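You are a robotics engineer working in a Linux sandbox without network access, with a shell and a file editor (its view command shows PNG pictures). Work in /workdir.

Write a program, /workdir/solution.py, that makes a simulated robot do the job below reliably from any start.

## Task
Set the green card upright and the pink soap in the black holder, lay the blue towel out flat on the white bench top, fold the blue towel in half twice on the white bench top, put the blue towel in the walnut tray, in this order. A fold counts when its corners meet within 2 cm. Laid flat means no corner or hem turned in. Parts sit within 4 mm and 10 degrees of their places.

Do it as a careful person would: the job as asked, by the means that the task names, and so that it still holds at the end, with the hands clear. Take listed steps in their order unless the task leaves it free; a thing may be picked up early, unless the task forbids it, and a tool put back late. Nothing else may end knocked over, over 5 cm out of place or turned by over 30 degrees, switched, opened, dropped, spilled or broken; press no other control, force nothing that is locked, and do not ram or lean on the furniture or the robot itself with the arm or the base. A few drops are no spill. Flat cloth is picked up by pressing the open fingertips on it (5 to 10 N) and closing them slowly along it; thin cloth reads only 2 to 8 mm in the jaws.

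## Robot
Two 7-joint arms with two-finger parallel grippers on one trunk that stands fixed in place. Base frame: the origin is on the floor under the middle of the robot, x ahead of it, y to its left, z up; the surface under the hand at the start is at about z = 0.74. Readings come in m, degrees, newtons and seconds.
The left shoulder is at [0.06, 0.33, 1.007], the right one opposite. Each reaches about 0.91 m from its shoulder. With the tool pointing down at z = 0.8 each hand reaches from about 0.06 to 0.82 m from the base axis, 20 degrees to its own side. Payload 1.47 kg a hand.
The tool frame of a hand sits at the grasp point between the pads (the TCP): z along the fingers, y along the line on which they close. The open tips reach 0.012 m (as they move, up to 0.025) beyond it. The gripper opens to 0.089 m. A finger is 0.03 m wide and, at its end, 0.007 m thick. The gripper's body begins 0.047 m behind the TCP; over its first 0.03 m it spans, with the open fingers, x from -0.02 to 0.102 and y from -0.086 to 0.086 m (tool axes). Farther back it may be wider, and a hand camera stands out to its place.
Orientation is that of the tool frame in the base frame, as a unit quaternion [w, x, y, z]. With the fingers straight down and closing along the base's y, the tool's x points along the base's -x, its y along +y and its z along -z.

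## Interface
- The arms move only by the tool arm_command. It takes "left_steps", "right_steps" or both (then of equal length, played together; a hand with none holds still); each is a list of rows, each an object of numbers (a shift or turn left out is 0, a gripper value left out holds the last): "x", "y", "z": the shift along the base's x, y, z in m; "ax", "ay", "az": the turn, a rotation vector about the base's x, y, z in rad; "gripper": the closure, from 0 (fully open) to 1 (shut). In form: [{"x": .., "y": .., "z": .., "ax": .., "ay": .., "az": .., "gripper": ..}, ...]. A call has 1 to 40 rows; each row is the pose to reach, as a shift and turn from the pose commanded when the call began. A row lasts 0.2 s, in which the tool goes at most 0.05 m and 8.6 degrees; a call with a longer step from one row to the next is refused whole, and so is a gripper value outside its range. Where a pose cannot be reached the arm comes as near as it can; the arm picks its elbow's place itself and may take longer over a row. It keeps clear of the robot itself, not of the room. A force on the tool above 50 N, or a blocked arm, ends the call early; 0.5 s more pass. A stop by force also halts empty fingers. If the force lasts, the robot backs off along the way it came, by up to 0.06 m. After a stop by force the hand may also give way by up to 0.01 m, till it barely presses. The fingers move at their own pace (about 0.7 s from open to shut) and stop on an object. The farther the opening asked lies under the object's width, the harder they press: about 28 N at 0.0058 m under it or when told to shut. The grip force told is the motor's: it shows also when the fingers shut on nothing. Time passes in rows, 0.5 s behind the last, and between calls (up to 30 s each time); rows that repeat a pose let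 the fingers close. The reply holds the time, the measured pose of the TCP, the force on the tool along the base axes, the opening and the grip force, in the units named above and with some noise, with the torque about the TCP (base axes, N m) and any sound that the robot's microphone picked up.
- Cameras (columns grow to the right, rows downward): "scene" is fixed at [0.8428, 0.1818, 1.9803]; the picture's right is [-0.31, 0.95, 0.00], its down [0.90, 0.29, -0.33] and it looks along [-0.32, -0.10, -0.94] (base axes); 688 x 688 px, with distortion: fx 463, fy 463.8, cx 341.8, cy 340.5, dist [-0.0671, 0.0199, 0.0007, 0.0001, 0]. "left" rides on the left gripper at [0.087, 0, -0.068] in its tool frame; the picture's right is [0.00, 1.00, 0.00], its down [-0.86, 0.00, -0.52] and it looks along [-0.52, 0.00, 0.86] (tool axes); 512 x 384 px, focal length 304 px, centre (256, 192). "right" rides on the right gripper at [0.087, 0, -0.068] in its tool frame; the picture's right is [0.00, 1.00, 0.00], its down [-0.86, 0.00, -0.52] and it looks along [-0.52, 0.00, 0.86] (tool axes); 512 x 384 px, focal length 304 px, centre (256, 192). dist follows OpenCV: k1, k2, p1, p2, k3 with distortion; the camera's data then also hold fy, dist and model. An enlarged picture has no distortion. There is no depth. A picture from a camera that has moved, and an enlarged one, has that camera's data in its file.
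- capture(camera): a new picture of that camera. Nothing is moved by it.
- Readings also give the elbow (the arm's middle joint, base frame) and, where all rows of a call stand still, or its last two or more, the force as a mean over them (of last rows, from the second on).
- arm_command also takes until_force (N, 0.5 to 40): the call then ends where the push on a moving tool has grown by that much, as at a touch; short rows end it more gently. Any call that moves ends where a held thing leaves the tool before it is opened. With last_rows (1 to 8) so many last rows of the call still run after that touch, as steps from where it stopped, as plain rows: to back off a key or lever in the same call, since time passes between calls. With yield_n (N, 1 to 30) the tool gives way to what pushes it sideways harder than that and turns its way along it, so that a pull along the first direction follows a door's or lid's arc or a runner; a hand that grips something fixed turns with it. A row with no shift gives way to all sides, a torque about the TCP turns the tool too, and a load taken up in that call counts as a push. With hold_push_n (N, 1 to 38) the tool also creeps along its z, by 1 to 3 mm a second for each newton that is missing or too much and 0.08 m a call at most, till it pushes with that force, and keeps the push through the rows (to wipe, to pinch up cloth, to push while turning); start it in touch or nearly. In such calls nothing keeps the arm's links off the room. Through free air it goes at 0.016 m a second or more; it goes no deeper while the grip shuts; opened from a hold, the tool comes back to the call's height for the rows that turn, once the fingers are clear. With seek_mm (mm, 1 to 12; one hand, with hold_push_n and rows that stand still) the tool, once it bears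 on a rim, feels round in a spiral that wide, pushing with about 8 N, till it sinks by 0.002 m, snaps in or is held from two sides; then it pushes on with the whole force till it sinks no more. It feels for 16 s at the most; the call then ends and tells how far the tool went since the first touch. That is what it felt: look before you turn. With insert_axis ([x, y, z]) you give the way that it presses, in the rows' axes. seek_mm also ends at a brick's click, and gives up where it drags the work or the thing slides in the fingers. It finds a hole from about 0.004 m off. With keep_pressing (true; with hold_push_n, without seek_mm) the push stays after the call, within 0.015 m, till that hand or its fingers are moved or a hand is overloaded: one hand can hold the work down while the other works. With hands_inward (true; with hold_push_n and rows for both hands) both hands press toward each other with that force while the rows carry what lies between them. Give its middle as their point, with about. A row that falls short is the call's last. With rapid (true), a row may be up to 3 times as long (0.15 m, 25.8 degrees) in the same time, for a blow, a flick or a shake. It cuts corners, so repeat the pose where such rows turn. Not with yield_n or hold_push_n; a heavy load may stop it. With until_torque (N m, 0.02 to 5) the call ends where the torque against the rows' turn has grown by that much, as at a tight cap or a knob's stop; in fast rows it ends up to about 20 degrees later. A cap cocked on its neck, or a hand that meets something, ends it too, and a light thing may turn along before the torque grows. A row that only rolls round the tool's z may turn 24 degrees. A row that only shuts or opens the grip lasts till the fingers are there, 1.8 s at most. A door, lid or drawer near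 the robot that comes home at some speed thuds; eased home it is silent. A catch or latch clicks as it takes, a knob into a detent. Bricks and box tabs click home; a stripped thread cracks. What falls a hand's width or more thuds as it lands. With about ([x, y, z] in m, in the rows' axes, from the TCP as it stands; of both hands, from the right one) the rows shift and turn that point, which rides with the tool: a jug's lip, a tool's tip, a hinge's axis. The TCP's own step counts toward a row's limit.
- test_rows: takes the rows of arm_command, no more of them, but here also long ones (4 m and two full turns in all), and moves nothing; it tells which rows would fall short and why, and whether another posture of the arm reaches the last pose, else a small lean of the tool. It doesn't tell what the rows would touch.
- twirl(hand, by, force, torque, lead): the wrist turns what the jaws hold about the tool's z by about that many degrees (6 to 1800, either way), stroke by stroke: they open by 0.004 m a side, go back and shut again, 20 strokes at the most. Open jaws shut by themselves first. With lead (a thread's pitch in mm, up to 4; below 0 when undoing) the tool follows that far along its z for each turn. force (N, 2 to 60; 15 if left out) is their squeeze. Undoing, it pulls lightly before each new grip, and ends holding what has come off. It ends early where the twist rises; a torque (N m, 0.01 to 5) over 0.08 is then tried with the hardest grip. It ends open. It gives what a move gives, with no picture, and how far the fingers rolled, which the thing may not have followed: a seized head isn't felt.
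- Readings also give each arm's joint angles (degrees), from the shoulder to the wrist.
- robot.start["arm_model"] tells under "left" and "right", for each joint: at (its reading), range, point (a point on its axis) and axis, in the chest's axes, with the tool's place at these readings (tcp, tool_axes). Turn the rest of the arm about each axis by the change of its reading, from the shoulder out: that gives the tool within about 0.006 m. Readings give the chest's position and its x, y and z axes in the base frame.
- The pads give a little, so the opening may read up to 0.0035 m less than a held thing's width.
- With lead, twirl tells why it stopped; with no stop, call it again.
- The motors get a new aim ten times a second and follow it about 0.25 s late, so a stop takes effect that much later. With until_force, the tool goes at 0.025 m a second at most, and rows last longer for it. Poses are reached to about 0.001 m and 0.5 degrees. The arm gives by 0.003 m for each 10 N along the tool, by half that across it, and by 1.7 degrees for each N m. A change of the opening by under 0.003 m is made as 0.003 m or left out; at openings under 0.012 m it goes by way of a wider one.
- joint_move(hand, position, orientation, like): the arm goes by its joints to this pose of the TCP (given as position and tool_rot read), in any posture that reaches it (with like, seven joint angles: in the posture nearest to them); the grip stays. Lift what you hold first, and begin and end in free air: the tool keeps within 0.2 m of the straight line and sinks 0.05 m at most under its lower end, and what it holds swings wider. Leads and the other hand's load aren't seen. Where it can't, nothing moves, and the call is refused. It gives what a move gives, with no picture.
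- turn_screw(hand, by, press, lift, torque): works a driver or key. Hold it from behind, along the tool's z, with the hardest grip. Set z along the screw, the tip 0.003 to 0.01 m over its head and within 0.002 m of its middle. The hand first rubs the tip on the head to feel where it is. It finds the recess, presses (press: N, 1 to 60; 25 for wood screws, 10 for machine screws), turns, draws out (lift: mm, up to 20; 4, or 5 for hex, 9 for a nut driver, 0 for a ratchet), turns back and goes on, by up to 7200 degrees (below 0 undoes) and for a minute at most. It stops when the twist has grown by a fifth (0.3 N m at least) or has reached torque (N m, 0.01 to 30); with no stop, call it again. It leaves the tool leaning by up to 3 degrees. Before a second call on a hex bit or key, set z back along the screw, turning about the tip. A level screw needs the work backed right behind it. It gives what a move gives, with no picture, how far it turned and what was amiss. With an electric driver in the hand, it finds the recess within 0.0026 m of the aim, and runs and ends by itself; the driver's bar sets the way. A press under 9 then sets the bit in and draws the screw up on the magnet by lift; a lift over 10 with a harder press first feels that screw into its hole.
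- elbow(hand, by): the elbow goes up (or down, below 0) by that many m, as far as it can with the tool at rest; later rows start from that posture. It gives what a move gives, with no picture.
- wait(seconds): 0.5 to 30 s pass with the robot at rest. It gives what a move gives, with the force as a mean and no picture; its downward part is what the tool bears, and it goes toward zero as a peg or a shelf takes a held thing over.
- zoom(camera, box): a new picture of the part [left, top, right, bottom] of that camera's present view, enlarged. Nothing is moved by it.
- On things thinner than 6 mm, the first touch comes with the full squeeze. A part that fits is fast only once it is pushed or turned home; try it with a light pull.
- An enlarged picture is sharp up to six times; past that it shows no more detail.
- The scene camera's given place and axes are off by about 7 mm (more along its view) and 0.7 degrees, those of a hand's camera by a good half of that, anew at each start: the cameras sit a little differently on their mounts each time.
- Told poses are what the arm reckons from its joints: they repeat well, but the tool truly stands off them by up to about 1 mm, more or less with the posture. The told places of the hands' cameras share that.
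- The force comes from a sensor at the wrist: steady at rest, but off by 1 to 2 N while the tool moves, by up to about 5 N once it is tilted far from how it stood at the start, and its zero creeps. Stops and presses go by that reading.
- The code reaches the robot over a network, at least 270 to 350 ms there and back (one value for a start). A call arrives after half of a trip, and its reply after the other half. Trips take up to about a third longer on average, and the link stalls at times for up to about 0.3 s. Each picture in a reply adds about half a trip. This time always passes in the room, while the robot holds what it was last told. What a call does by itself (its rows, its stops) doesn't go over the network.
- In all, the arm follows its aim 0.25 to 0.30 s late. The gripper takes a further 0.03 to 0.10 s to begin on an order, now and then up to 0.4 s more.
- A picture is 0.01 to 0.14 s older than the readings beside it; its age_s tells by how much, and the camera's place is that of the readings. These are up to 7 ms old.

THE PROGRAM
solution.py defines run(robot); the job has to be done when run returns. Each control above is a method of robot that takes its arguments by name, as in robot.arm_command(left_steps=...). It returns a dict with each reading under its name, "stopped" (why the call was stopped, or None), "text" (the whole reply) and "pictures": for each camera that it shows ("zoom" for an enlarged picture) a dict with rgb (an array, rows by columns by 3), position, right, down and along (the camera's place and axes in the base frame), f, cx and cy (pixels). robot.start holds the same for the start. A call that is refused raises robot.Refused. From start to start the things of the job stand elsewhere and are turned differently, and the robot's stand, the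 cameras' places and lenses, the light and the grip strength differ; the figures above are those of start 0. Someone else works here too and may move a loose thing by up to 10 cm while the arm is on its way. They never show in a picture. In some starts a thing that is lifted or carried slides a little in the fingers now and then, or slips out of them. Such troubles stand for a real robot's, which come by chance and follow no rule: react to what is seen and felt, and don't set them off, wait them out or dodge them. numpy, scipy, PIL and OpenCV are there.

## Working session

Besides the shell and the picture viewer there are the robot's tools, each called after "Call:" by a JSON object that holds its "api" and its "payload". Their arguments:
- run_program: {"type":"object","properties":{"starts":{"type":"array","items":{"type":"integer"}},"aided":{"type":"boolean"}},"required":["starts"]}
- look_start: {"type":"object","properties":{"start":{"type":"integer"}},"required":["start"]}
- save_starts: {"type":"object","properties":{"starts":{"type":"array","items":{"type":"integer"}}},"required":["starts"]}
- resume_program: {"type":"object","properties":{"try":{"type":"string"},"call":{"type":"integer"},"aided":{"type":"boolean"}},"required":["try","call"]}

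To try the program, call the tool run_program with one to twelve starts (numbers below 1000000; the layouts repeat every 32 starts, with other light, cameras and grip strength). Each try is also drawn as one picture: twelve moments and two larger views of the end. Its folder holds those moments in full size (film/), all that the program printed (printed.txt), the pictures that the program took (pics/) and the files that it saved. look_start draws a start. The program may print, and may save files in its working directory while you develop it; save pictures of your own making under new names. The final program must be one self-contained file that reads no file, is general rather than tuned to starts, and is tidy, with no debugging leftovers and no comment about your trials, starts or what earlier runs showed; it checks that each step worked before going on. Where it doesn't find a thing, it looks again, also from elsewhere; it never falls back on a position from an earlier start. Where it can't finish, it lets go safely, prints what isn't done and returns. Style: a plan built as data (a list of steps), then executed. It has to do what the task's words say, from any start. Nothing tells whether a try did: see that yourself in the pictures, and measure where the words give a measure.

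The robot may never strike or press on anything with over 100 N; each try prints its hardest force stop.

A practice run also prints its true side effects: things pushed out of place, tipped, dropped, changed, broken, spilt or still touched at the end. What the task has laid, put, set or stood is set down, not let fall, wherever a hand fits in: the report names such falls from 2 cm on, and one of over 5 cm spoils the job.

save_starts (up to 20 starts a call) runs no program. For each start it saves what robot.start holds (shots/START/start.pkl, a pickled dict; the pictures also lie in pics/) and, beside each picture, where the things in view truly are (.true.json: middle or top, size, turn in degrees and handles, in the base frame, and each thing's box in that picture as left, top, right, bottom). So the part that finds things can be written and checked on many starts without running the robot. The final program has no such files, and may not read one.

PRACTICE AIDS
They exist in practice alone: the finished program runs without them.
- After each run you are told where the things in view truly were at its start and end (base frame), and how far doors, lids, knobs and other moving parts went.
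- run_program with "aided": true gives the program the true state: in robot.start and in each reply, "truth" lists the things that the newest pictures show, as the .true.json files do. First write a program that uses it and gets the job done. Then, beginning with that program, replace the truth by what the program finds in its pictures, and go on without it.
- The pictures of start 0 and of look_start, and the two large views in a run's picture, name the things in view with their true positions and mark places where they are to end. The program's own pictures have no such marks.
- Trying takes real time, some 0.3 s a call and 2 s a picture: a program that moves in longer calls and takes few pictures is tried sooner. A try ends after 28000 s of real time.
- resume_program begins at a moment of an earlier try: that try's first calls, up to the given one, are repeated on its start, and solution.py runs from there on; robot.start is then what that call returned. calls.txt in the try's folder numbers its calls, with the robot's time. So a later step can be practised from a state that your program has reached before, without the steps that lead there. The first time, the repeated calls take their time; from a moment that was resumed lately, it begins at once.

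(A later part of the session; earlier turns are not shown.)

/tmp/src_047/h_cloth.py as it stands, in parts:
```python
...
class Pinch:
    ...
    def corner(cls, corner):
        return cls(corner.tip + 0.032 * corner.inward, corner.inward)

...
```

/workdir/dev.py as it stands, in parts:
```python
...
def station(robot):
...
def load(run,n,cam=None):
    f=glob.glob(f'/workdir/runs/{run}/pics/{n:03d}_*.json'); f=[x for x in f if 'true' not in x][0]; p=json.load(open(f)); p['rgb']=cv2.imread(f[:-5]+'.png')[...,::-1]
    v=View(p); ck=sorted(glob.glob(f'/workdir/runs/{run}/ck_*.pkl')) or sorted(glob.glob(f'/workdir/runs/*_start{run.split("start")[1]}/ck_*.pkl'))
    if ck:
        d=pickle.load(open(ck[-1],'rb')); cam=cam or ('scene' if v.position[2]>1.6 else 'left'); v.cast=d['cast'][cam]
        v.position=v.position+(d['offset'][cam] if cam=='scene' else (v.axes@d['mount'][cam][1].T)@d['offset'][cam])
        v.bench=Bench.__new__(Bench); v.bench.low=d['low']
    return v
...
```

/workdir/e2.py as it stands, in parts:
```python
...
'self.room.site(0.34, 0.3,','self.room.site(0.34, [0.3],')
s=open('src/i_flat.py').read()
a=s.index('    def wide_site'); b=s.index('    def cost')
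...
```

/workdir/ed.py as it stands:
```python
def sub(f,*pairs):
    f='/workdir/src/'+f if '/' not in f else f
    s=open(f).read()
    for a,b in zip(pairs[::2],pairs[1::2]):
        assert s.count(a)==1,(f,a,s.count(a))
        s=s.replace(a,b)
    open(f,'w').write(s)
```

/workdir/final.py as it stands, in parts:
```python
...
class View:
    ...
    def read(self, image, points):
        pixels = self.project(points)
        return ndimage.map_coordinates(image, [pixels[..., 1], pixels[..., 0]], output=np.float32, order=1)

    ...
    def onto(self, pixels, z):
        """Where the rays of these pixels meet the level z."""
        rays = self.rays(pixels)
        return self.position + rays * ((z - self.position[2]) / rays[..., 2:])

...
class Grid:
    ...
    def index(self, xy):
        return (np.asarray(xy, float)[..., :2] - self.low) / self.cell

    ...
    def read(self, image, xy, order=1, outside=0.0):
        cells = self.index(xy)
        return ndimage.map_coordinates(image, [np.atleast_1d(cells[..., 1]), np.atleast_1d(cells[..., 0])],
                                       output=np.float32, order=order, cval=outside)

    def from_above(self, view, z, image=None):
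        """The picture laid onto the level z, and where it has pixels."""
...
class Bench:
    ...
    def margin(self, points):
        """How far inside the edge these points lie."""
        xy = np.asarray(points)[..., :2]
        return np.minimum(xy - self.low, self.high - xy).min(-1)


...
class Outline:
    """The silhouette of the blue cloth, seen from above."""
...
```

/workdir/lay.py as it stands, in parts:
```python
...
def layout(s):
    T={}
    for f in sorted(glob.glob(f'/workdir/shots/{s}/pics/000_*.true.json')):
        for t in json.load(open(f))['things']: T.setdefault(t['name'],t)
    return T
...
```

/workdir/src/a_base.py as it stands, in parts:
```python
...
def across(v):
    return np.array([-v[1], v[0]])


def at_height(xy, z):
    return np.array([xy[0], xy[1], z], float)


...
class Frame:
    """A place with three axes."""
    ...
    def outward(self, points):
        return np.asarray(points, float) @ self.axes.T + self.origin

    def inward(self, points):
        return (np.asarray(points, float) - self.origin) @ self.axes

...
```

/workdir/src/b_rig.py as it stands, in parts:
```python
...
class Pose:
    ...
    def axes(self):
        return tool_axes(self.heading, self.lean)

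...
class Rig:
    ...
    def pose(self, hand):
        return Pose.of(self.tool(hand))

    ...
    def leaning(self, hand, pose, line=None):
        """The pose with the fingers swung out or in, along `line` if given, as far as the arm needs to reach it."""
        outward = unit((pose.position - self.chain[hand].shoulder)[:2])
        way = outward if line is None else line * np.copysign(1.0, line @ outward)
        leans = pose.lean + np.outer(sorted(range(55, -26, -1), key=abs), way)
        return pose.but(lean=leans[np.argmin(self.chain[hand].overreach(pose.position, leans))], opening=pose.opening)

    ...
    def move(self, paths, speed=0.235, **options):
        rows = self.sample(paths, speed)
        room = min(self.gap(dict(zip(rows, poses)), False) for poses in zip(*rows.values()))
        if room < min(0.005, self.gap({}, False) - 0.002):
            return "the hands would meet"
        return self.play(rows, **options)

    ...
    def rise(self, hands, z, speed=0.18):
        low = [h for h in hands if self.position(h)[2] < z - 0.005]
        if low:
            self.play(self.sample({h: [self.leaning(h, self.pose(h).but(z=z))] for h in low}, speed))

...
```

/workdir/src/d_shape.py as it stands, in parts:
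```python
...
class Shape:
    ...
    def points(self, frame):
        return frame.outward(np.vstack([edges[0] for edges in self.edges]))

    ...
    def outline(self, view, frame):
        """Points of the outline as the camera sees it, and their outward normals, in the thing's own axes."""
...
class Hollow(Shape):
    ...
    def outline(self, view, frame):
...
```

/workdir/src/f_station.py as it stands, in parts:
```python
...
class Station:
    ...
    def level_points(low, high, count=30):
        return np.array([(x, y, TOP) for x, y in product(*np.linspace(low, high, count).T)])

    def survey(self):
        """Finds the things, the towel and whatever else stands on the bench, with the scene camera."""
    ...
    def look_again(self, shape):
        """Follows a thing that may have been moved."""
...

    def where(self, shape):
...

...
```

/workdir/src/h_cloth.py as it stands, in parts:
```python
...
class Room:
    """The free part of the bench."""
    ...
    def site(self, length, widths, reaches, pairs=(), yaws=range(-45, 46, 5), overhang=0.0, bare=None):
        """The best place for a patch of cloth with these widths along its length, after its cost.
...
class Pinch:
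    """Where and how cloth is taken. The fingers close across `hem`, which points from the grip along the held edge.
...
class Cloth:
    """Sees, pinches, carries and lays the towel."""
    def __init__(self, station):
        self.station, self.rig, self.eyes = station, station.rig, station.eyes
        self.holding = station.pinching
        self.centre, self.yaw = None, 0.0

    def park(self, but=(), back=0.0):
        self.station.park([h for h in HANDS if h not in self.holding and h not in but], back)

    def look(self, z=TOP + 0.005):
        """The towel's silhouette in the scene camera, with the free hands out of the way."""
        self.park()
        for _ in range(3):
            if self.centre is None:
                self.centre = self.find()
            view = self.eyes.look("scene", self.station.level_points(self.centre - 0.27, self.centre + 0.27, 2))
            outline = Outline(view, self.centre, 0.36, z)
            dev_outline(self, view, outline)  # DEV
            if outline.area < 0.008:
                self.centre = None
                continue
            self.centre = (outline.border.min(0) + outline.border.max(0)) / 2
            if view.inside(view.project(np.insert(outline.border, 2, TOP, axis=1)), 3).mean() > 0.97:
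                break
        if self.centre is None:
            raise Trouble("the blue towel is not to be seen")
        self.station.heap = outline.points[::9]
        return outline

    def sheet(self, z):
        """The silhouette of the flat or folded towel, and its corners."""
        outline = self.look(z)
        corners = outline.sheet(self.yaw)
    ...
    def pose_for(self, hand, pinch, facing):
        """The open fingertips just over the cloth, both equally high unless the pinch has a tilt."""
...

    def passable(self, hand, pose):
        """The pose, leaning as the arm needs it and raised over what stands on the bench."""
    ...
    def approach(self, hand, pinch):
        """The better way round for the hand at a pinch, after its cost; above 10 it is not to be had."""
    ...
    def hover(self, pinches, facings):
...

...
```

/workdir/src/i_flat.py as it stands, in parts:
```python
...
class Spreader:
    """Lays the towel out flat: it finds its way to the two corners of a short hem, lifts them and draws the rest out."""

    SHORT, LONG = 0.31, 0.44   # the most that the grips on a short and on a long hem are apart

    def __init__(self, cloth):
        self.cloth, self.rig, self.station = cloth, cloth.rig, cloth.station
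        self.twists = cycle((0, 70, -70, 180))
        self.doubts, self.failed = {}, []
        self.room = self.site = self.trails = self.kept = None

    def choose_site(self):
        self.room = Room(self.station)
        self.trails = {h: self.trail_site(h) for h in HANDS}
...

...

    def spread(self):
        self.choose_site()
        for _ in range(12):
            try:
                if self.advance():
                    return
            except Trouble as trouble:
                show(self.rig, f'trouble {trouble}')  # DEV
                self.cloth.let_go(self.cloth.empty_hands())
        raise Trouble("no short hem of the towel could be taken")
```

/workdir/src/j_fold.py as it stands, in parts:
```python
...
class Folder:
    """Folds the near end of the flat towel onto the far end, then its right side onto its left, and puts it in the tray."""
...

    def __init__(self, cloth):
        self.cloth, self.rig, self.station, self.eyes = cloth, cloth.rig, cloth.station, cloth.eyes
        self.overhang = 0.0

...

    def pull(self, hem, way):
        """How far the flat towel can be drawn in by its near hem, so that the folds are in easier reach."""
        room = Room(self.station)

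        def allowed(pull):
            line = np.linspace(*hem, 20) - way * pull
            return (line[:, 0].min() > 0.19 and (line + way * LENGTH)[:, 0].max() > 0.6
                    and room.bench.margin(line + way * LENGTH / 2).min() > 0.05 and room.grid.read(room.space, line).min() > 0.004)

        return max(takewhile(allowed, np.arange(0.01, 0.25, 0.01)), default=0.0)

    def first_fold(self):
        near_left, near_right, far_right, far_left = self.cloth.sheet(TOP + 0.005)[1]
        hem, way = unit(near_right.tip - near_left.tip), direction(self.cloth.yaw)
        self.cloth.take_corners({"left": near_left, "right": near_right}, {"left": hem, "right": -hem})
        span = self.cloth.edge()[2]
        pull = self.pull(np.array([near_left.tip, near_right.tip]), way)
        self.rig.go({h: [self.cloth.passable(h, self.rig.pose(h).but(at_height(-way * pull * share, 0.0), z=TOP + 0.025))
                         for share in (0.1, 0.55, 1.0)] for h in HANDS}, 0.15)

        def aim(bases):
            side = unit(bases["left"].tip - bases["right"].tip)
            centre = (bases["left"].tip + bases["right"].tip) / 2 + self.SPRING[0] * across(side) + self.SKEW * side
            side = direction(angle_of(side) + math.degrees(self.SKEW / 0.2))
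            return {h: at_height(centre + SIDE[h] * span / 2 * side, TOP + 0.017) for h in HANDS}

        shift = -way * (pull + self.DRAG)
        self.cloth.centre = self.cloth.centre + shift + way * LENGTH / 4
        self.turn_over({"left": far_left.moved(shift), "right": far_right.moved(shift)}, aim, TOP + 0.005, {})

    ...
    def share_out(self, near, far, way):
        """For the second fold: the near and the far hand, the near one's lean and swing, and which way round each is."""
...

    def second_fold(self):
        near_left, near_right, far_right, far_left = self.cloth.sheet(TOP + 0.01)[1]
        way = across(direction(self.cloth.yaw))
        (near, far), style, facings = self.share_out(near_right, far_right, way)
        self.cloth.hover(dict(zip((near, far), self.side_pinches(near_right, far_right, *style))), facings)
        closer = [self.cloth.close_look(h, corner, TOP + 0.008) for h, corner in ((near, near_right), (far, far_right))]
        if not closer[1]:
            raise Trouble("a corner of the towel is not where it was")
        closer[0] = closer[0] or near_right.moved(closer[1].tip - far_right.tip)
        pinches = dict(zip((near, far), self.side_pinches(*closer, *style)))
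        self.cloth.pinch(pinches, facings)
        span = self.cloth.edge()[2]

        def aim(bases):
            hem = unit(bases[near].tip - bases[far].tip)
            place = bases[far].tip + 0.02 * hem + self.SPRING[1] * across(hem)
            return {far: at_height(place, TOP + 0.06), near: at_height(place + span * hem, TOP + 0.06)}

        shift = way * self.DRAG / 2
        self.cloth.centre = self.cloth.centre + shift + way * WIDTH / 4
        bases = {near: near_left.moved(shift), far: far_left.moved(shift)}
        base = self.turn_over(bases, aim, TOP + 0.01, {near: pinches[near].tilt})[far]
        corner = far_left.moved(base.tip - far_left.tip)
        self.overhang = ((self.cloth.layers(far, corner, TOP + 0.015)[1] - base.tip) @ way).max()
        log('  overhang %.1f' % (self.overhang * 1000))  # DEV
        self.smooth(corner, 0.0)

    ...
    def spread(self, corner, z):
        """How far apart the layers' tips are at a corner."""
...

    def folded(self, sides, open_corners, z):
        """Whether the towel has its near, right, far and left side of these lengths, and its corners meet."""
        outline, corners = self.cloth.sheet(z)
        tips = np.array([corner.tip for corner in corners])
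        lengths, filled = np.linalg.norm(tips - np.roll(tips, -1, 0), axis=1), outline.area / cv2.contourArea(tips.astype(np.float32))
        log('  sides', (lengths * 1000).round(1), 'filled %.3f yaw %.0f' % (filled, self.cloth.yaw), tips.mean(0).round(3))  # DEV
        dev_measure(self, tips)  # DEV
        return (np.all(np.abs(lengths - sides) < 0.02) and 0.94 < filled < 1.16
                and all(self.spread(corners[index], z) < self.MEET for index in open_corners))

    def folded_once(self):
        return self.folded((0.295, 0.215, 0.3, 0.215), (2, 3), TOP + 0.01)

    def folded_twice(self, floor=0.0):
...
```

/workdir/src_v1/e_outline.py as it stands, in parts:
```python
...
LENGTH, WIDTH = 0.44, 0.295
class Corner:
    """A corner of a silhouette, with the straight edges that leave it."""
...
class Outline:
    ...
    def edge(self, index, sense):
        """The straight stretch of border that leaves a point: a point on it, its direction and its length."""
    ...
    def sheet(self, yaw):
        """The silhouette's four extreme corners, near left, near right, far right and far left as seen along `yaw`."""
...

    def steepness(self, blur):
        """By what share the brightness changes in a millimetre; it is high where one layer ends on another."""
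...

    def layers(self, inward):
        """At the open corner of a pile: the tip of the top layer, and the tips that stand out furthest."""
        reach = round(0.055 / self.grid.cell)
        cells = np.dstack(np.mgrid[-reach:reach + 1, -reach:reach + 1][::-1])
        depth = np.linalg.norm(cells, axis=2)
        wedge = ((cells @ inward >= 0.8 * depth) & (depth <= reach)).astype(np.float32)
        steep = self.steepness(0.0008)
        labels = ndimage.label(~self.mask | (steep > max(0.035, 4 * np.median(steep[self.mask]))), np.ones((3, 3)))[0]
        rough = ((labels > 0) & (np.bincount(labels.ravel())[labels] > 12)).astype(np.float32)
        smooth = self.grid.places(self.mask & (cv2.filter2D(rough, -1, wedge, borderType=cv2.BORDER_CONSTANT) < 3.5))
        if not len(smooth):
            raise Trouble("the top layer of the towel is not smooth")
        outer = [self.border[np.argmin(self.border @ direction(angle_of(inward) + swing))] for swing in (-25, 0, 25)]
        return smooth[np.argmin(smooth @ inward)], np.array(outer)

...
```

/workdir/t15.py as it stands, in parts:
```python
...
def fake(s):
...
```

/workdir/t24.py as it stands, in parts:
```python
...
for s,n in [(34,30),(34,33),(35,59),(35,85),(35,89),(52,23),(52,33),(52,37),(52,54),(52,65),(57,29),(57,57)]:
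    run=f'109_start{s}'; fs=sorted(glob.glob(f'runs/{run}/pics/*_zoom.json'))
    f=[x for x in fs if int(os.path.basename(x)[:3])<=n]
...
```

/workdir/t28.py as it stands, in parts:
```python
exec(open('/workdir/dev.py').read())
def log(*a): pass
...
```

View /workdir/v/a.png

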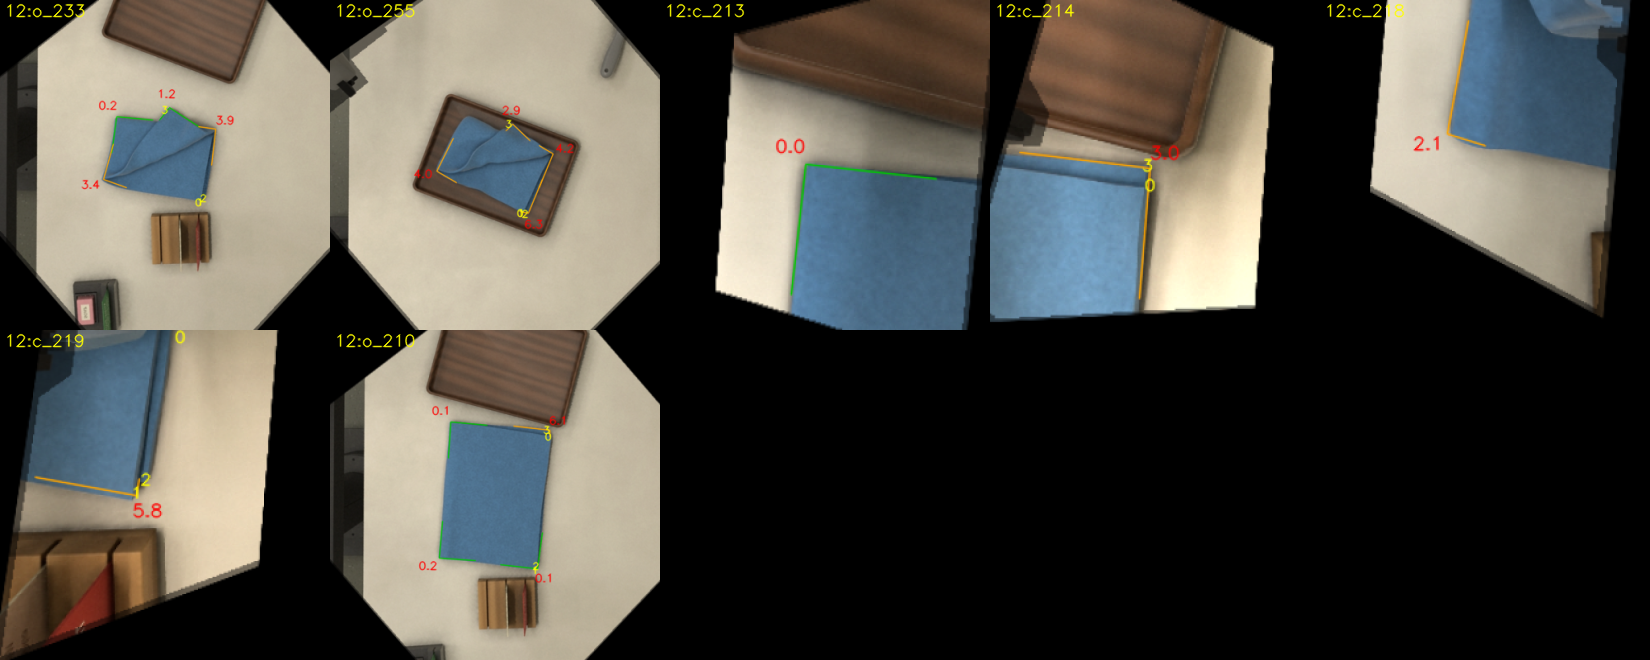

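```bash
cd /workdir; cat src/c_view.py | sed -n 1,205p
```

```text
# ---------------------------------------------------------------- pictures

class View:
    """A picture with its camera."""

    def __init__(self, picture):
        self.rgb = np.ascontiguousarray(picture["rgb"])
        self.position = np.array(picture["position"], float)
        told = np.column_stack([picture["right"], picture["down"], picture["along"]])
        self.axes = Rotation.from_matrix(told).as_matrix()
        self.focal = np.array([picture["f"], picture.get("fy", picture["f"])], float)
        self.centre = np.array([picture["cx"], picture["cy"]], float) - 0.5
        self.dist = np.array(picture["dist"], float) if "dist" in picture else None
        self.size = np.array(self.rgb.shape[1::-1])
        self.clear = np.ones(self.rgb.shape[:2], np.uint8)
        self.cast = np.ones(3)

    def hide(self, points):
        """Marks the part of the picture that a convex solid covers."""
        hull = cv2.convexHull(np.round(np.clip(self.project(points), -1e4, 1e4)).astype(np.int32))
        cv2.fillConvexPoly(self.clear, hull, 0)

    @cached_property
    def colour(self):
        """The picture smoothed and freed of its colour cast."""
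        return (cv2.GaussianBlur(self.rgb.astype(np.float32), (0, 0), 0.8) + 4.0) / self.cast.astype(np.float32)

    @cached_property
    def red(self):
        return np.log(self.colour[..., 0] / self.colour[..., 1])

    @cached_property
    def blue(self):
        return np.log(self.colour[..., 2] / self.colour[..., 1])

    @cached_property
    def shade(self):
        """Brightness as a share of the brightness round about."""
        bright = self.colour.max(-1)
        step = max(1, round(0.006 * self.focal[0] * abs(self.axes[2, 2]) / (self.position[2] - TOP)))
        coarse = cv2.resize(bright, tuple((self.size // step).tolist()), interpolation=cv2.INTER_AREA)
        around = ndimage.gaussian_filter(ndimage.grey_closing(coarse, 25, mode="nearest"), 3, mode="nearest")
        return bright / cv2.resize(around, tuple(self.size.tolist()))

    def read(self, image, points):
        pixels = self.project(points)
        return ndimage.map_coordinates(image, [pixels[..., 1], pixels[..., 0]], output=np.float32, order=1)

    def project(self, points):
        local = (np.asarray(points, float) - self.position) @ self.axes
        flat = local[..., :2] / np.maximum(local[..., 2:], 1e-4)
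        if self.dist is not None:
            k1, k2, p1, p2, k3 = self.dist
            x, y = flat[..., 0], flat[..., 1]
            r2 = np.minimum(x * x + y * y, 1.5)
            radial = 1 + r2 * (k1 + r2 * (k2 + r2 * k3))
            flat = np.stack([x * radial + 2 * p1 * x * y + p2 * (r2 + 2 * x * x),
                             y * radial + p1 * (r2 + 2 * y * y) + 2 * p2 * x * y], -1)
        return flat * self.focal + self.centre

    def rays(self, pixels):
        flat = (np.asarray(pixels, float) - self.centre) / self.focal
        if self.dist is not None:
            flat = cv2.undistortPoints(flat.reshape(-1, 1, 2), np.eye(3), self.dist).reshape(flat.shape)
        return np.concatenate([flat, np.ones_like(flat[..., :1])], -1) @ self.axes.T

    def onto(self, pixels, z):
        """Where the rays of these pixels meet the level z."""
        rays = self.rays(pixels)
        return self.position + rays * ((z - self.position[2]) / rays[..., 2:])

    def inside(self, pixels, margin=0):
        return np.all((pixels >= margin) & (pixels <= self.size - 1 - margin), -1)


class Grid:
    """A level raster: columns run along x and rows along y."""

    def __init__(self, low, high, cell):
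        self.low, self.cell = np.array(low, float), cell
        self.shape = tuple(np.ceil((np.array(high) - self.low) / cell).astype(int)[::-1])

    def place(self, cells):
        return self.low + np.asarray(cells, float) * self.cell

    def index(self, xy):
        return (np.asarray(xy, float)[..., :2] - self.low) / self.cell

    def places(self, mask):
        return self.place(np.argwhere(mask)[:, ::-1])

    def read(self, image, xy, order=1, outside=0.0):
        cells = self.index(xy)
        return ndimage.map_coordinates(image, [np.atleast_1d(cells[..., 1]), np.atleast_1d(cells[..., 0])],
                                       output=np.float32, order=order, cval=outside)

    def from_above(self, view, z, image=None):
        """The picture laid onto the level z, and where it has pixels."""
        rows, columns = np.mgrid[:self.shape[0], :self.shape[1]]
        points = np.dstack([self.place(np.dstack([columns, rows])), np.full(self.shape, z)])
        pixels = view.project(points).astype(np.float32)
        laid = cv2.remap(view.rgb if image is None else image, pixels[..., 0], pixels[..., 1], cv2.INTER_LINEAR)
        return laid, view.inside(pixels)


class Bench:
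    """The bench top's rectangle."""

    SIZE = np.array([0.69, 1.39])

    def __init__(self, view):
        grid = Grid((-0.1, -1.5), (1.4, 1.5), 0.005)
        laid, seen = grid.from_above(view, TOP)
        light = laid.mean(-1) / np.percentile(laid[seen], 85)
        seen = ndimage.binary_erosion(seen, iterations=5)
        depth, length = np.round(self.SIZE / grid.cell).astype(int)
        rises = [np.clip(4 * ndimage.gaussian_filter(light, 1.6, order=order), -0.2, 0.2) * seen
                 for order in ((0, 1), (1, 0))]
        sides, ends = np.cumsum(rises[0], 0), np.cumsum(rises[1], 1)
        sides, ends = sides[length:] - sides[:-length], ends[:, depth:] - ends[:, :-depth]
        score = sides[:, :-depth] - 0.3 * sides[:, depth:] + ends[:-length] - ends[length:]
        self.low = grid.place(np.unravel_index(np.argmax(score), score.shape)[::-1])

    @property
    def high(self):
        return self.low + self.SIZE

    def margin(self, points):
        """How far inside the edge these points lie."""
        xy = np.asarray(points)[..., :2]
        return np.minimum(xy - self.low, self.high - xy).min(-1)


class Eyes:
    """The three cameras, with what has been learnt of their colour casts and mounts."""

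    FINGERTIPS = np.array([[0.0124, -0.0506, 0.012], [0.0124, 0.0506, 0.012]])

    def __init__(self, rig, pictures):
        self.rig = rig
        self.whole = {camera: View(picture) for camera, picture in pictures.items()}
        self.mount = {h: rig.tool(h).inverse() @ Frame(self.whole[h].position, self.whole[h].axes) for h in HANDS}
        self.cast = {camera: np.ones(3) for camera in pictures}
        self.offset = {camera: np.zeros(3) for camera in pictures}

    def correct(self, camera, view):
        view.cast = self.cast[camera]
        if camera == "scene":
            view.position = view.position + self.offset[camera]
            for solid in self.rig.solids("left") + self.rig.solids("right"):
                view.hide(solid)
            return view
        tool, opening = self.rig.tool(camera), self.rig.opening(camera)
        view.position = view.position + tool.axes @ self.offset[camera]
        for side in (-1, 1):
            inner, tip = side * (opening / 2 - 0.001), tip_reach(opening) + 0.001
            end = box_corners([(-0.017, inner, -0.035), (0.017, inner + side * 0.011, tip)])
            knuckle = box_corners([(-0.02, inner, -0.045), (0.02, inner + side * 0.035, -0.028)])
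            view.hide(tool.outward(np.vstack([end, knuckle])))
        return view

    def look(self, camera, points=None):
        """A new picture, enlarged to the part that holds these points."""
        if points is None:
            return self.correct(camera, View(self.rig.call("capture", camera=camera)["pictures"][camera]))
        whole = copy(self.whole[camera])
        if camera in HANDS:
            frame = self.rig.tool(camera) @ self.mount[camera]
            whole.position, whole.axes = frame.origin, frame.axes
        pixels = np.clip(whole.project(points), 0, whole.size)
        size = whole.size * np.clip(np.max(np.ptp(pixels, axis=0) / whole.size), 1 / 6, 1.0)
        low = np.clip((pixels.min(0) + pixels.max(0) - size) / 2, 0, whole.size - size)
        reply = self.rig.call("zoom", camera=camera, box=np.round(np.r_[low, low + size]).astype(int).tolist())
        return self.correct(camera, View(reply["pictures"]["zoom"]))

    def balance(self, camera, view, points):
        """Takes the colour seen at these points for white."""
        pixels = np.round(view.project(points)).astype(int)
        columns, rows = pixels[view.inside(pixels)].T
        white = np.median(view.rgb[rows, columns], axis=0) + 4.0
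        self.cast[camera] = white / white[1]

    def gauge(self, hand, view):
        """Finds the camera's true place on the hand from the open fingertips, seen against the bare bench."""
        tool, rays = self.rig.tool(hand), []
        for tip in self.FINGERTIPS:
            low = np.round(view.project(tool.outward(tip))).astype(int) - [45, 35]
            part = view.rgb[low[1]:low[1] + 70, low[0]:low[0] + 90].max(-1).astype(np.float32)
            part = cv2.resize(part, None, fx=4, fy=4, interpolation=cv2.INTER_LINEAR)
            labels = ndimage.label(part < (np.percentile(part, 2) + np.median(part)) / 2)[0]
            dark = labels == np.argmax(np.bincount(labels[-1, 60:-60], minlength=2)[1:]) + 1
            top = np.argmax(dark.sum(1) > 24)
            if not 8 < top < 260 or not 40 < dark[top + 7].sum() < 120:
                return False
            pixel = np.array([np.argwhere(dark[top + 2:top + 8])[:, 1].mean() + 0.5, top]) / 4 - 0.5 + low
            rays.append(unit(view.rays(pixel) @ tool.axes))
        normals = np.array([np.eye(3) - np.outer(ray, ray) for ray in rays])
        gaps = np.einsum("nij,nj->ni", normals, self.FINGERTIPS - tool.inward(view.position))
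        offset = np.linalg.solve(normals.sum(0), gaps.sum(0))
        if np.linalg.norm(offset) > 0.025 or np.abs(normals @ offset - gaps).max() > 0.0015:
            return False
        self.offset[hand] = self.offset[hand] + offset
        return True
```

```bash
cd /workdir; cat > t31.py <<'E'
exec(open('/workdir/dev.py').read())
import hashlib
out=[]
for d in sorted(glob.glob('runs/*')):
    if int(d[5:8])<80: continue
    last=None
    for f in sorted(glob.glob(d+'/pics/*_zoom.json')):
        p=json.load(open(f))
        if p['position'][2]<1.6 or not 1000<p['f']<2200: continue
        n=int(f.split('/')[-1][:3])
        try: v=load(d[5:],n)
        except Exception as e: continue
        c=v.onto(v.size/2,TOP)[:2]
        O=Outline(v,c,0.36,TOP+0.015)
        a=O.area/LENGTH/WIDTH
        if not (0.22<a<0.3 or 0.47<a<0.54): continue
        (cx,cy),(w,h),ang=cv2.minAreaRect(O.border.astype(np.float32))
        if O.area/(w*h)<0.78: continue
        key=(round(cx,3),round(cy,3),round(a,2))
        if key==last: continue
        last=key
        i=np.round(O.grid.index((cx,cy))).astype(int); s=(slice(max(i[1]-150,0),i[1]+150),slice(max(i[0]-150,0),i[0]+150))
        out.append(dict(name=d[5:].replace('_start','/')+':%d'%n,mask=O.mask[s],light=O.light[s],cell=O.grid.cell,rgb=O.grid.from_above(v,TOP+0.015)[0][s],f=p['f']))
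pickle.dump(out,open('v/folds.pkl','wb')); print(len(out))
E
time python3 t31.py
```

```text
75
real	0m44.038s
user	0m37.858s
sys	0m5.670s
```

```bash
cd /workdir; cat > t32.py <<'E'
import pickle,numpy as np,cv2
from scipy import ndimage
D=pickle.load(open('v/folds.pkl','rb')); R=[]
for d in D:
    c=d['cell']; st=ndimage.gaussian_gradient_magnitude(d['light'],0.0012/c)*0.001/c
    inner=ndimage.distance_transform_edt(d['mask'])*c>0.028
    E=inner&(st>0.045); lab,n=ndimage.label(E,np.ones((3,3)))
    L=max([np.hypot(s[0].stop-s[0].start,s[1].stop-s[1].start)*c for s in ndimage.find_objects(lab)],default=0)
    im=np.ascontiguousarray(d['rgb'][...,::-1]); im=np.clip(im*(190/np.percentile(im,90)),0,255).astype(np.uint8); im[E]=(0,255,255)
    im=cv2.resize(im,(170,170),interpolation=cv2.INTER_AREA); cv2.putText(im,d['name'],(2,12),0,0.42,(0,0,255),1); cv2.putText(im,'%.0f %.0f'%(L*1000,np.percentile(st[inner],99.5)*1000),(2,165),0,0.45,(0,0,255),1); R.append((L+np.percentile(st[inner],99.5)/100,im))
ims=[r[1] for r in sorted(R,key=lambda r:-r[0])][:55]
cv2.imwrite('v/a.png',np.vstack([np.hstack(ims[i:i+11]) for i in range(0,len(ims),11)]))
E
python3 t32.py
```

```text
(no output)
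```

View /workdir/v/a.png

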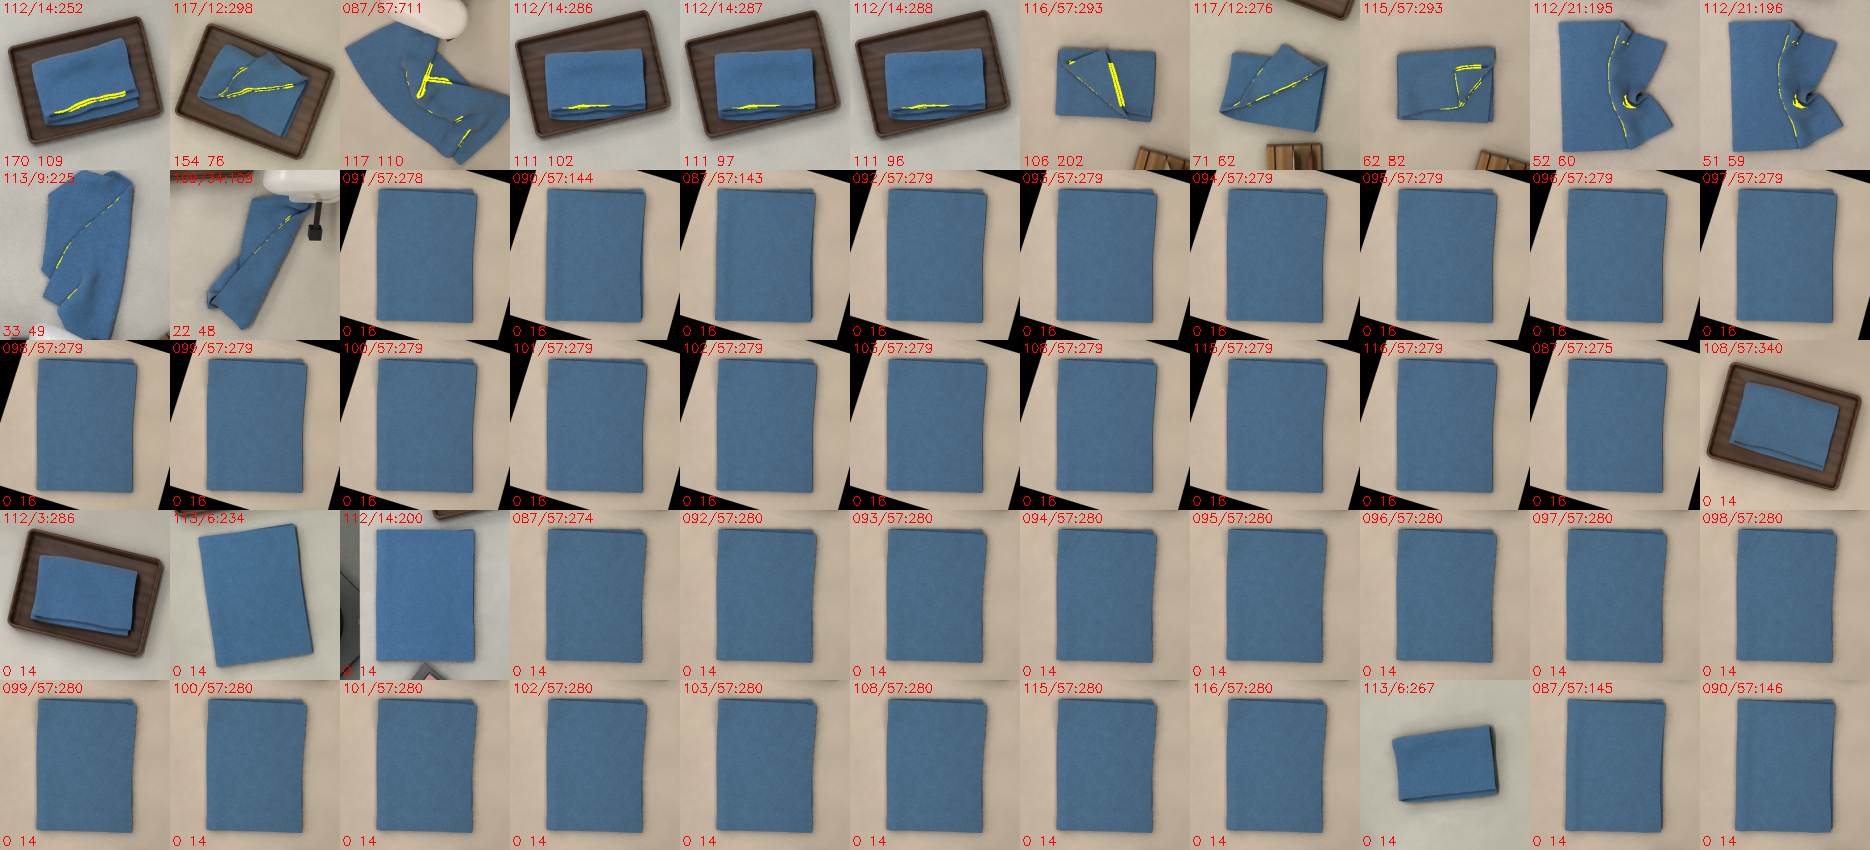

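```bash
cd /workdir; python3 - <<'E'
from ed import sub
sub('src/e_outline.py','''    def layers(self, inward):
''','''    @property
    def plain(self):
        """Whether no edge of a turned corner or a pleat runs across the top."""
        inner = ndimage.distance_transform_edt(self.mask) * self.grid.cell > 0.036
        return inner.any() and np.percentile(self.steepness(0.0012)[inner & self.seen], 99.5) < 0.03

    def layers(self, inward):
''')
sub('src/j_fold.py','''    def pull(self, hem, way):
        """How far the flat towel can be drawn in by its near hem, so that the folds are in easier reach."""
        room = Room(self.station)

        def allowed(pull):
            line = np.linspace(*hem, 20) - way * pull
            return (line[:, 0].min() > 0.19 and (line + way * LENGTH)[:, 0].max() > 0.6
                    and room.bench.margin(line + way * LENGTH / 2).min() > 0.05 and room.grid.read(room.space, line).min() > 0.004)

        return max(takewhile(allowed, np.arange(0.01, 0.25, 0.01)), default=0.0)
''','''    def pull(self, corners, way):
        """The shift by which the flat towel is drawn in by its near hem, so that the folds are in reach and have room."""
        room, (near_left, near_right, far_right, far_left) = Room(self.station), (corner.tip for corner in corners)
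        space = partial(room.grid.read, room.space)
        cloth = np.linspace(np.linspace(near_left, near_right, 15), np.linspace(far_left, far_right, 15), 21)

        def cost(shift):
            moved, swept = cloth + shift, min(space(cloth + share * shift).min() for share in np.linspace(0.2, 1, 5))
            far, reach = moved[-1, :, 0].max(), np.linalg.norm(moved[10, [-1, 0]] - list(room.shoulders.values()), axis=1)
            return (100 * (max(0.004 - swept, 0) + max(0.19 - moved[0, :, 0].min(), 0) + max(0.05 - room.bench.margin(moved[10]).min(), 0))
                    + 10 * max(0.045 - space(moved[10:, -1]).min(), 0) + 2 * max(0.03 - space(moved[10:, 0]).min(), 0)
                    + max(far - 0.605, 4 * (0.605 - far)) + 2 * max(reach.max() - 0.72, 0) + abs(shift @ across(way)))

        return min((back * (side * across(way) - way) for back in np.arange(0, 0.25, 0.01) for side in np.linspace(-0.24, 0.24, 13)), key=cost)
''','''        near_left, near_right, far_right, far_left = self.cloth.sheet(TOP + 0.005)[1]
''','''        near_left, near_right, far_right, far_left = corners = self.cloth.sheet(TOP + 0.005)[1]
''','''        span = self.cloth.edge()[2]
        pull = self.pull(np.array([near_left.tip, near_right.tip]), way)
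        self.rig.go({h: [self.cloth.passable(h, self.rig.pose(h).but(at_height(-way * pull * share, 0.0), z=TOP + 0.025))
''','''        span, pull = self.cloth.edge()[2], self.pull(corners, way)
        log('  pull', (pull @ way).round(3), (pull @ across(way)).round(3))  # DEV
        self.rig.go({h: [self.cloth.passable(h, self.rig.pose(h).but(at_height(pull * share, 0.0), z=TOP + 0.025))
''','shift = -way * (pull + self.DRAG)','shift = pull - way * self.DRAG',
'''        return (np.all(np.abs(lengths - sides) < 0.02) and 0.94 < filled < 1.16
''','''        log('  plain', outline.plain)  # DEV
        return (np.all(np.abs(lengths - sides) < 0.02) and 0.94 < filled < 1.16 and outline.plain
''','''        return self.folded((0.295, 0.215, 0.3, 0.215), (2, 3), TOP + 0.01)
''','''        """Whether the first fold is good, and leaves room for the fingers beside it."""
        return self.folded((0.295, 0.215, 0.3, 0.215), (2, 3), TOP + 0.01) and self.room_beside()

    def room_beside(self):
        _, near, far, _ = (corner.tip for corner in self.cloth.sheet(TOP + 0.01)[1])
        room = Room(self.station)
        log('  beside', room.grid.read(room.space, np.linspace(near, far, 8)).min())  # DEV
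        return room.grid.read(room.space, np.linspace(near, far, 8)).min() > 0.02
''')
E
cat > t20.py <<'E'
exec(open('/workdir/t15.py').read().split("if __name__")[0])
for s in map(int,sys.argv[1:]) if sys.argv[1:] else range(32):
    st=fake(s); c=Cloth(st); S=Spreader(c); S.choose_site(); F=Folder(c); site=S.site; way=site.axes[:2,0]
    t0=time.time(); pull=F.pull([Corner(site.outward((x*0.22,y*0.1475,0))[:2],[(1,0),(0,1)]) for x,y in ((-1,1),(-1,-1),(1,-1),(1,1))],way); t0=time.time()-t0
    T=Frame(site.origin+at_height(pull-way*0.01,0),site.axes)
    K=lambda p,e: Corner(T.outward((*p,0))[:2],[T.axes[:2,:2]@x for x in e])
    L=[]
    def log(*a): L.append(a)
    F.share_out(K((0.005,-0.15),[(1,0),(0,1)]),K((0.22,-0.15),[(-1,0),(0,1)]),T.axes[:2,1])
    o=L[-1][1]; R=Room(st); sp=[R.grid.read(R.space,T.outward([(x,y,0) for x in np.linspace(0,0.22,8)])[:,:2]).min() for y in (0.1475,-0.15)]
    def log(*a): pass
    print(s,'site',site.origin[:2].round(2),round(site.yaw),'pull %.2f %.3f'%(pull@way,pull@across(way)),'f2 %.1f'%o[0],o[1][0][0],o[2],'room L %.3f R %.3f t%.1f'%(*sp,t0))
E
time python3 t20.py
```

```text
0 site [ 0.62 -0.  ] 0 pull -0.19 0.000 f2 3.7 l (0, 0) room L 0.083 R 0.137 t0.1
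1 site [0.56 0.02] 0 pull -0.15 0.000 f2 3.6 l (0, 0) room L 0.077 R 0.042 t0.1
2 site [ 0.51 -0.05] 0 pull -0.10 0.000 f2 4.0 l (0, 0) room L 0.093 R 0.061 t0.1
3 site [0.51 0.01] 0 pull -0.10 0.000 f2 3.6 l (0, 0) room L 0.089 R 0.062 t0.1
4 site [ 0.51 -0.05] 0 pull -0.10 0.000 f2 4.0 l (0, 0) room L 0.099 R 0.074 t0.1
5 site [0.55 0.03] 0 pull -0.14 0.000 f2 3.5 l (0, 0) room L 0.055 R 0.054 t0.1
6 site [0.57 0.19] -10 pull -0.14 -0.017 f2 6.1 r (8, 0) room L 0.245 R 0.044 t0.1
7 site [0.57 0.28] -10 pull -0.14 0.011 f2 10.4 r (8, 0) room L 0.032 R 0.043 t0.1
8 site [ 0.6  -0.06] -15 pull -0.01 0.002 f2 25.3 l (32, -40) room L 0.010 R 0.008 t0.1
9 site [0.59 0.28] -10 pull -0.16 0.019 f2 11.4 r (0, 0) room L 0.092 R 0.043 t0.1
10 site [0.52 0.19] -5 pull -0.10 0.004 f2 5.9 r (8, 0) room L 0.087 R 0.045 t0.1
11 site [ 0.62 -0.12] 0 pull -0.19 0.000 f2 4.1 l (0, 0) room L 0.104 R 0.084 t0.1
12 site [ 0.53 -0.1 ] 5 pull -0.11 0.013 f2 4.6 l (0, 0) room L 0.006 R 0.034 t0.1
13 site [ 0.57 -0.  ] 0 pull -0.16 0.000 f2 3.7 l (0, 0) room L 0.152 R 0.170 t0.1
14 site [ 0.62 -0.02] 0 pull -0.17 0.007 f2 3.8 l (0, 0) room L 0.005 R 0.023 t0.1
15 site [ 0.51 -0.08] 0 pull -0.10 0.000 f2 4.1 l (0, 0) room L 0.097 R 0.066 t0.1
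16 site [ 0.62 -0.  ] 0 pull -0.19 0.000 f2 3.7 l (0, 0) room L 0.110 R 0.077 t0.1
17 site [ 0.58 -0.1 ] 5 pull -0.16 0.000 f2 4.3 l (0, 0) room L 0.042 R 0.047 t0.1
18 site [0.55 0.07] 0 pull -0.14 0.006 f2 3.8 l (8, 0) room L 0.061 R 0.044 t0.1
19 site [ 0.52 -0.08] 5 pull -0.10 0.000 f2 4.5 l (0, 0) room L 0.069 R 0.061 t0.1
20 site [ 0.62 -0.04] 0 pull -0.19 0.000 f2 3.9 l (0, 0) room L 0.066 R 0.054 t0.1
21 site [0.59 0.12] 0 pull -0.18 0.000 f2 4.6 l (8, 0) room L 0.085 R 0.075 t0.1
22 site [ 0.51 -0.04] 0 pull -0.10 0.000 f2 3.9 l (0, 0) room L 0.077 R 0.058 t0.1
23 site [ 0.63 -0.04] 0 pull -0.20 0.016 f2 3.8 l (0, 0) room L 0.019 R 0.042 t0.1
24 site [0.6  0.04] -10 pull -0.17 -0.014 f2 7.3 l (8, 20) room L 0.025 R 0.028 t0.1
25 site [0.55 0.03] 0 pull -0.14 0.000 f2 3.5 l (0, 0) room L 0.057 R 0.072 t0.1
26 site [0.54 0.08] 0 pull -0.13 0.000 f2 3.8 l (8, 0) room L 0.067 R 0.060 t0.1
27 site [ 0.57 -0.23] 0 pull -0.16 0.026 f2 7.3 l (8, -20) room L 0.031 R 0.082 t0.1
28 site [0.52 0.15] -5 pull -0.10 -0.016 f2 5.7 r (8, 0) room L 0.091 R 0.053 t0.1
29 site [ 0.65 -0.35] 15 pull -0.18 0.007 f2 255.2 l (8, -40) room L 0.033 R 0.127 t0.1
30 site [ 0.67 -0.06] 0 pull -0.19 -0.023 f2 4.2 l (0, 0) room L 0.027 R 0.155 t0.1
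31 site [0.52 0.3 ] -5 pull -0.10 -0.012 f2 8.7 r (8, 0) room L 0.064 R 0.043 t0.1
real	1m16.343s
user	1m23.879s
sys	0m1.030s
```

```bash
cd /workdir; python3 - <<'E'
from lay import layout
T=layout(8)
for k,v in T.items(): print(k,{a:b for a,b in v.items() if a not in('name','box')})
E
```

```text
black holder {'centre': [0.326, 0.091, 0.755], 'size': [0.104, 0.092, 0.03], 'yaw': -164.0, 'tilt': 0, 'foot_top_z': [0.74, 0.77]}
green card {'centre': [0.62, 0.163, 0.783], 'size': [0.09, 0.002, 0.07], 'yaw': -112.0, 'tilt': 0, 'foot_top_z': [0.748, 0.818]}
pink soap {'centre': [0.343, 0.241, 0.749], 'size': [0.055, 0.035, 0.019], 'yaw': -42.0, 'tilt': 0, 'foot_top_z': [0.74, 0.759]}
blue towel {'centre': [0.399, -0.127, 0.76], 'corners': [[0.519, -0.123, 0.756], [0.548, -0.019, 0.743], [0.27, -0.084, 0.75], [0.353, -0.234, 0.756]], 'top_z': 0.802, 'own_corners': [[0.321, -0.125, 0.744], [0.418, -0.237, 0.743], [0.548, -0.019, 0.743], [0.27, -0.084, 0.75]], 'lies_open': 0.33}
white bench top {'top': [0.579, -0.15, 0.74], 'size': [1.39, 0.69], 'yaw': -90.0}
tray {'top': [0.468, -0.366, 0.745], 'size': [0.213, 0.298], 'yaw': -74.0}
cream card {'centre': [0.659, 0.148, 0.783], 'size': [0.09, 0.002, 0.07], 'yaw': -112.0, 'tilt': 0, 'foot_top_z': [0.748, 0.818]}
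oak card rack {'centre': [0.659, 0.148, 0.751], 'size': [0.104, 0.124, 0.022], 'yaw': -112.0, 'tilt': 0, 'foot_top_z': [0.74, 0.762]}
red card {'centre': [0.698, 0.132, 0.783], 'size': [0.09, 0.002, 0.07], 'yaw': -112.0, 'tilt': 0, 'foot_top_z': [0.748, 0.818]}
walnut tray {'centre': [0.468, -0.366, 0.752], 'size': [0.225, 0.31, 0.024], 'yaw': -74.0, 'tilt': 0, 'foot_top_z': [0.74, 0.764]}
```

```bash
cd /workdir; python3 - <<'E'
from ed import sub
sub('src/h_cloth.py','''        self.centre, self.yaw = None, 0.0

''','''        self.centre, self.yaw = None, 0.0
        self.tray_slid = False

    def make_room(self, points, wanted):
        """Slides the tray a little aside, but only once, where it is nearer to these points than is wanted."""
        tray = self.station.where(TRAY)
        local = tray.inward(np.insert(points, 2, TOP, axis=1))[:, :2]
        way, room = -np.sign(local[:, 1].mean()) * tray.axes[:, 1], Room(self.station)
        log('  tray gap', np.linalg.norm(np.maximum(np.abs(local) - TRAY.size[:2] / 2, 0), axis=1).min())  # DEV
        if (self.tray_slid or np.linalg.norm(np.maximum(np.abs(local) - TRAY.size[:2] / 2, 0), axis=1).min() > wanted
                or room.grid.read(room.headroom, TRAY.points(tray) + 0.04 * way).min() < 0.005):
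            return

        def fingers():
            return Pinch((self.station.where(TRAY).origin + 0.065 * way)[:2], way[:2], 0.07, height=0.005)

        _, facing, hand = min((*self.approach(h, fingers()), h) for h in HANDS)
        self.hover({hand: fingers()}, {hand: facing})
        self.station.look_again(TRAY)
        pose = self.pose_for(hand, fingers(), facing)
        self.rig.go({hand: [pose.but(UP * 0.03)]})
        if not self.rig.move({hand: [pose]}, 0.025, until_force=4):
            self.tray_slid = True
            self.rig.go({hand: [self.rig.leaning(hand, pose.but(shift * way), way[:2]) for shift in (0.06, 0.045)]}, 0.04)
        self.rig.rise([hand], TOP + 0.14)
        self.station.survey()

''')
sub('src/i_flat.py','''    def spread(self):
        self.choose_site()
''','''    def spread(self):
        self.choose_site()
        if self.cloth.make_room(self.site.outward(self.station.level_points(-self.HALF, self.HALF) - UP * TOP)[:, :2], 0.022):
            self.choose_site()
''','''    def __init__(self, cloth):
''','''    HALF = np.array([LENGTH, WIDTH]) / 2

    def __init__(self, cloth):
''','''are apart

    HALF''','''are apart
    HALF''')
sub('src/h_cloth.py','''wanted."""
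        tray =''','''wanted. Returns whether."""
        tray =''','''< 0.005):
            return
''','''< 0.005):
            return False
''','''        self.station.survey()

''','''        self.station.survey()
        return True

''')
sub('src/j_fold.py','''        return self.folded((0.295, 0.215, 0.3, 0.215), (2, 3), TOP + 0.01) and self.room_beside()

    def room_beside(self):
        _, near, far, _ = (corner.tip for corner in self.cloth.sheet(TOP + 0.01)[1])
        room = Room(self.station)
        log('  beside', room.grid.read(room.space, np.linspace(near, far, 8)).min())  # DEV
        return room.grid.read(room.space, np.linspace(near, far, 8)).min() > 0.02
''','''        if not self.folded((0.295, 0.215, 0.3, 0.215), (2, 3), TOP + 0.01):
            return False
        room = Room(self.station)
        return not self.cloth.tray_slid or room.grid.read(room.space, self.right_side()).min() > 0.018

    def right_side(self):
        _, near, far, _ = self.cloth.sheet(TOP + 0.01)[1]
        return np.linspace(near.tip, far.tip, 12)
''','''    def second_fold(self):
''','''    def second_fold(self):
        self.cloth.make_room(self.right_side(), 0.028)
''')
E
cat > solution.py <<'E'
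exec(open('/workdir/dev.py').read())
MAXBACK=0
E
```

```text
(no output)
```

Call:
{"api": "resume_program", "payload": {"try": "113_start12", "call": 209, "aided": true}}

```text
start 12: the program ran to its end; ended at 602 s after 82 calls; force stops 0; side effects: none; picture: runs/118_start12/film.png
truly, at the start (base frame, m): black holder middle [0.364, 0.272, 0.755], turned -94.0 degrees; green card middle [0.506, 0.123, 0.783], turned -92.0 degrees; pink soap middle [0.357, 0.103, 0.749], turned 146.0 degrees; blue towel middle [0.419, -0.049, 0.759], its own corners [[0.351, -0.05, 0.743], [0.442, -0.155, 0.743], [0.532, 0.068, 0.743], [0.29, -0.029, 0.758]], 31% lying open; white bench top top [0.579, -0.15, 0.74], turned -90.0 degrees; tray top [0.545, -0.408, 0.745], turned -76.0 degrees; walnut tray middle [0.545, -0.408, 0.752], turned -76.0 degrees; cream card middle [0.548, 0.122, 0.783], turned -92.0 degrees; red card middle [0.59, 0.121, 0.783], turned -92.0 degrees; oak card rack middle [0.548, 0.122, 0.751], turned -92.0 degrees
truly, at the end (base frame, m): black holder middle [0.364, 0.272, 0.755], turned -94.0 degrees; green card middle [0.396, 0.27, 0.791], turned -94.0 degrees; pink soap middle [0.347, 0.274, 0.765], turned -94.0 degrees; blue towel middle [0.558, -0.443, 0.757], its own corners [[0.637, -0.346, 0.757], [0.64, -0.348, 0.751], [0.647, -0.352, 0.748], [0.644, -0.355, 0.767]], 27% lying open; white bench top top [0.579, -0.15, 0.74], turned -90.0 degrees; tray top [0.554, -0.444, 0.745], turned -75.0 degrees; walnut tray middle [0.554, -0.444, 0.752], turned -75.0 degrees
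```

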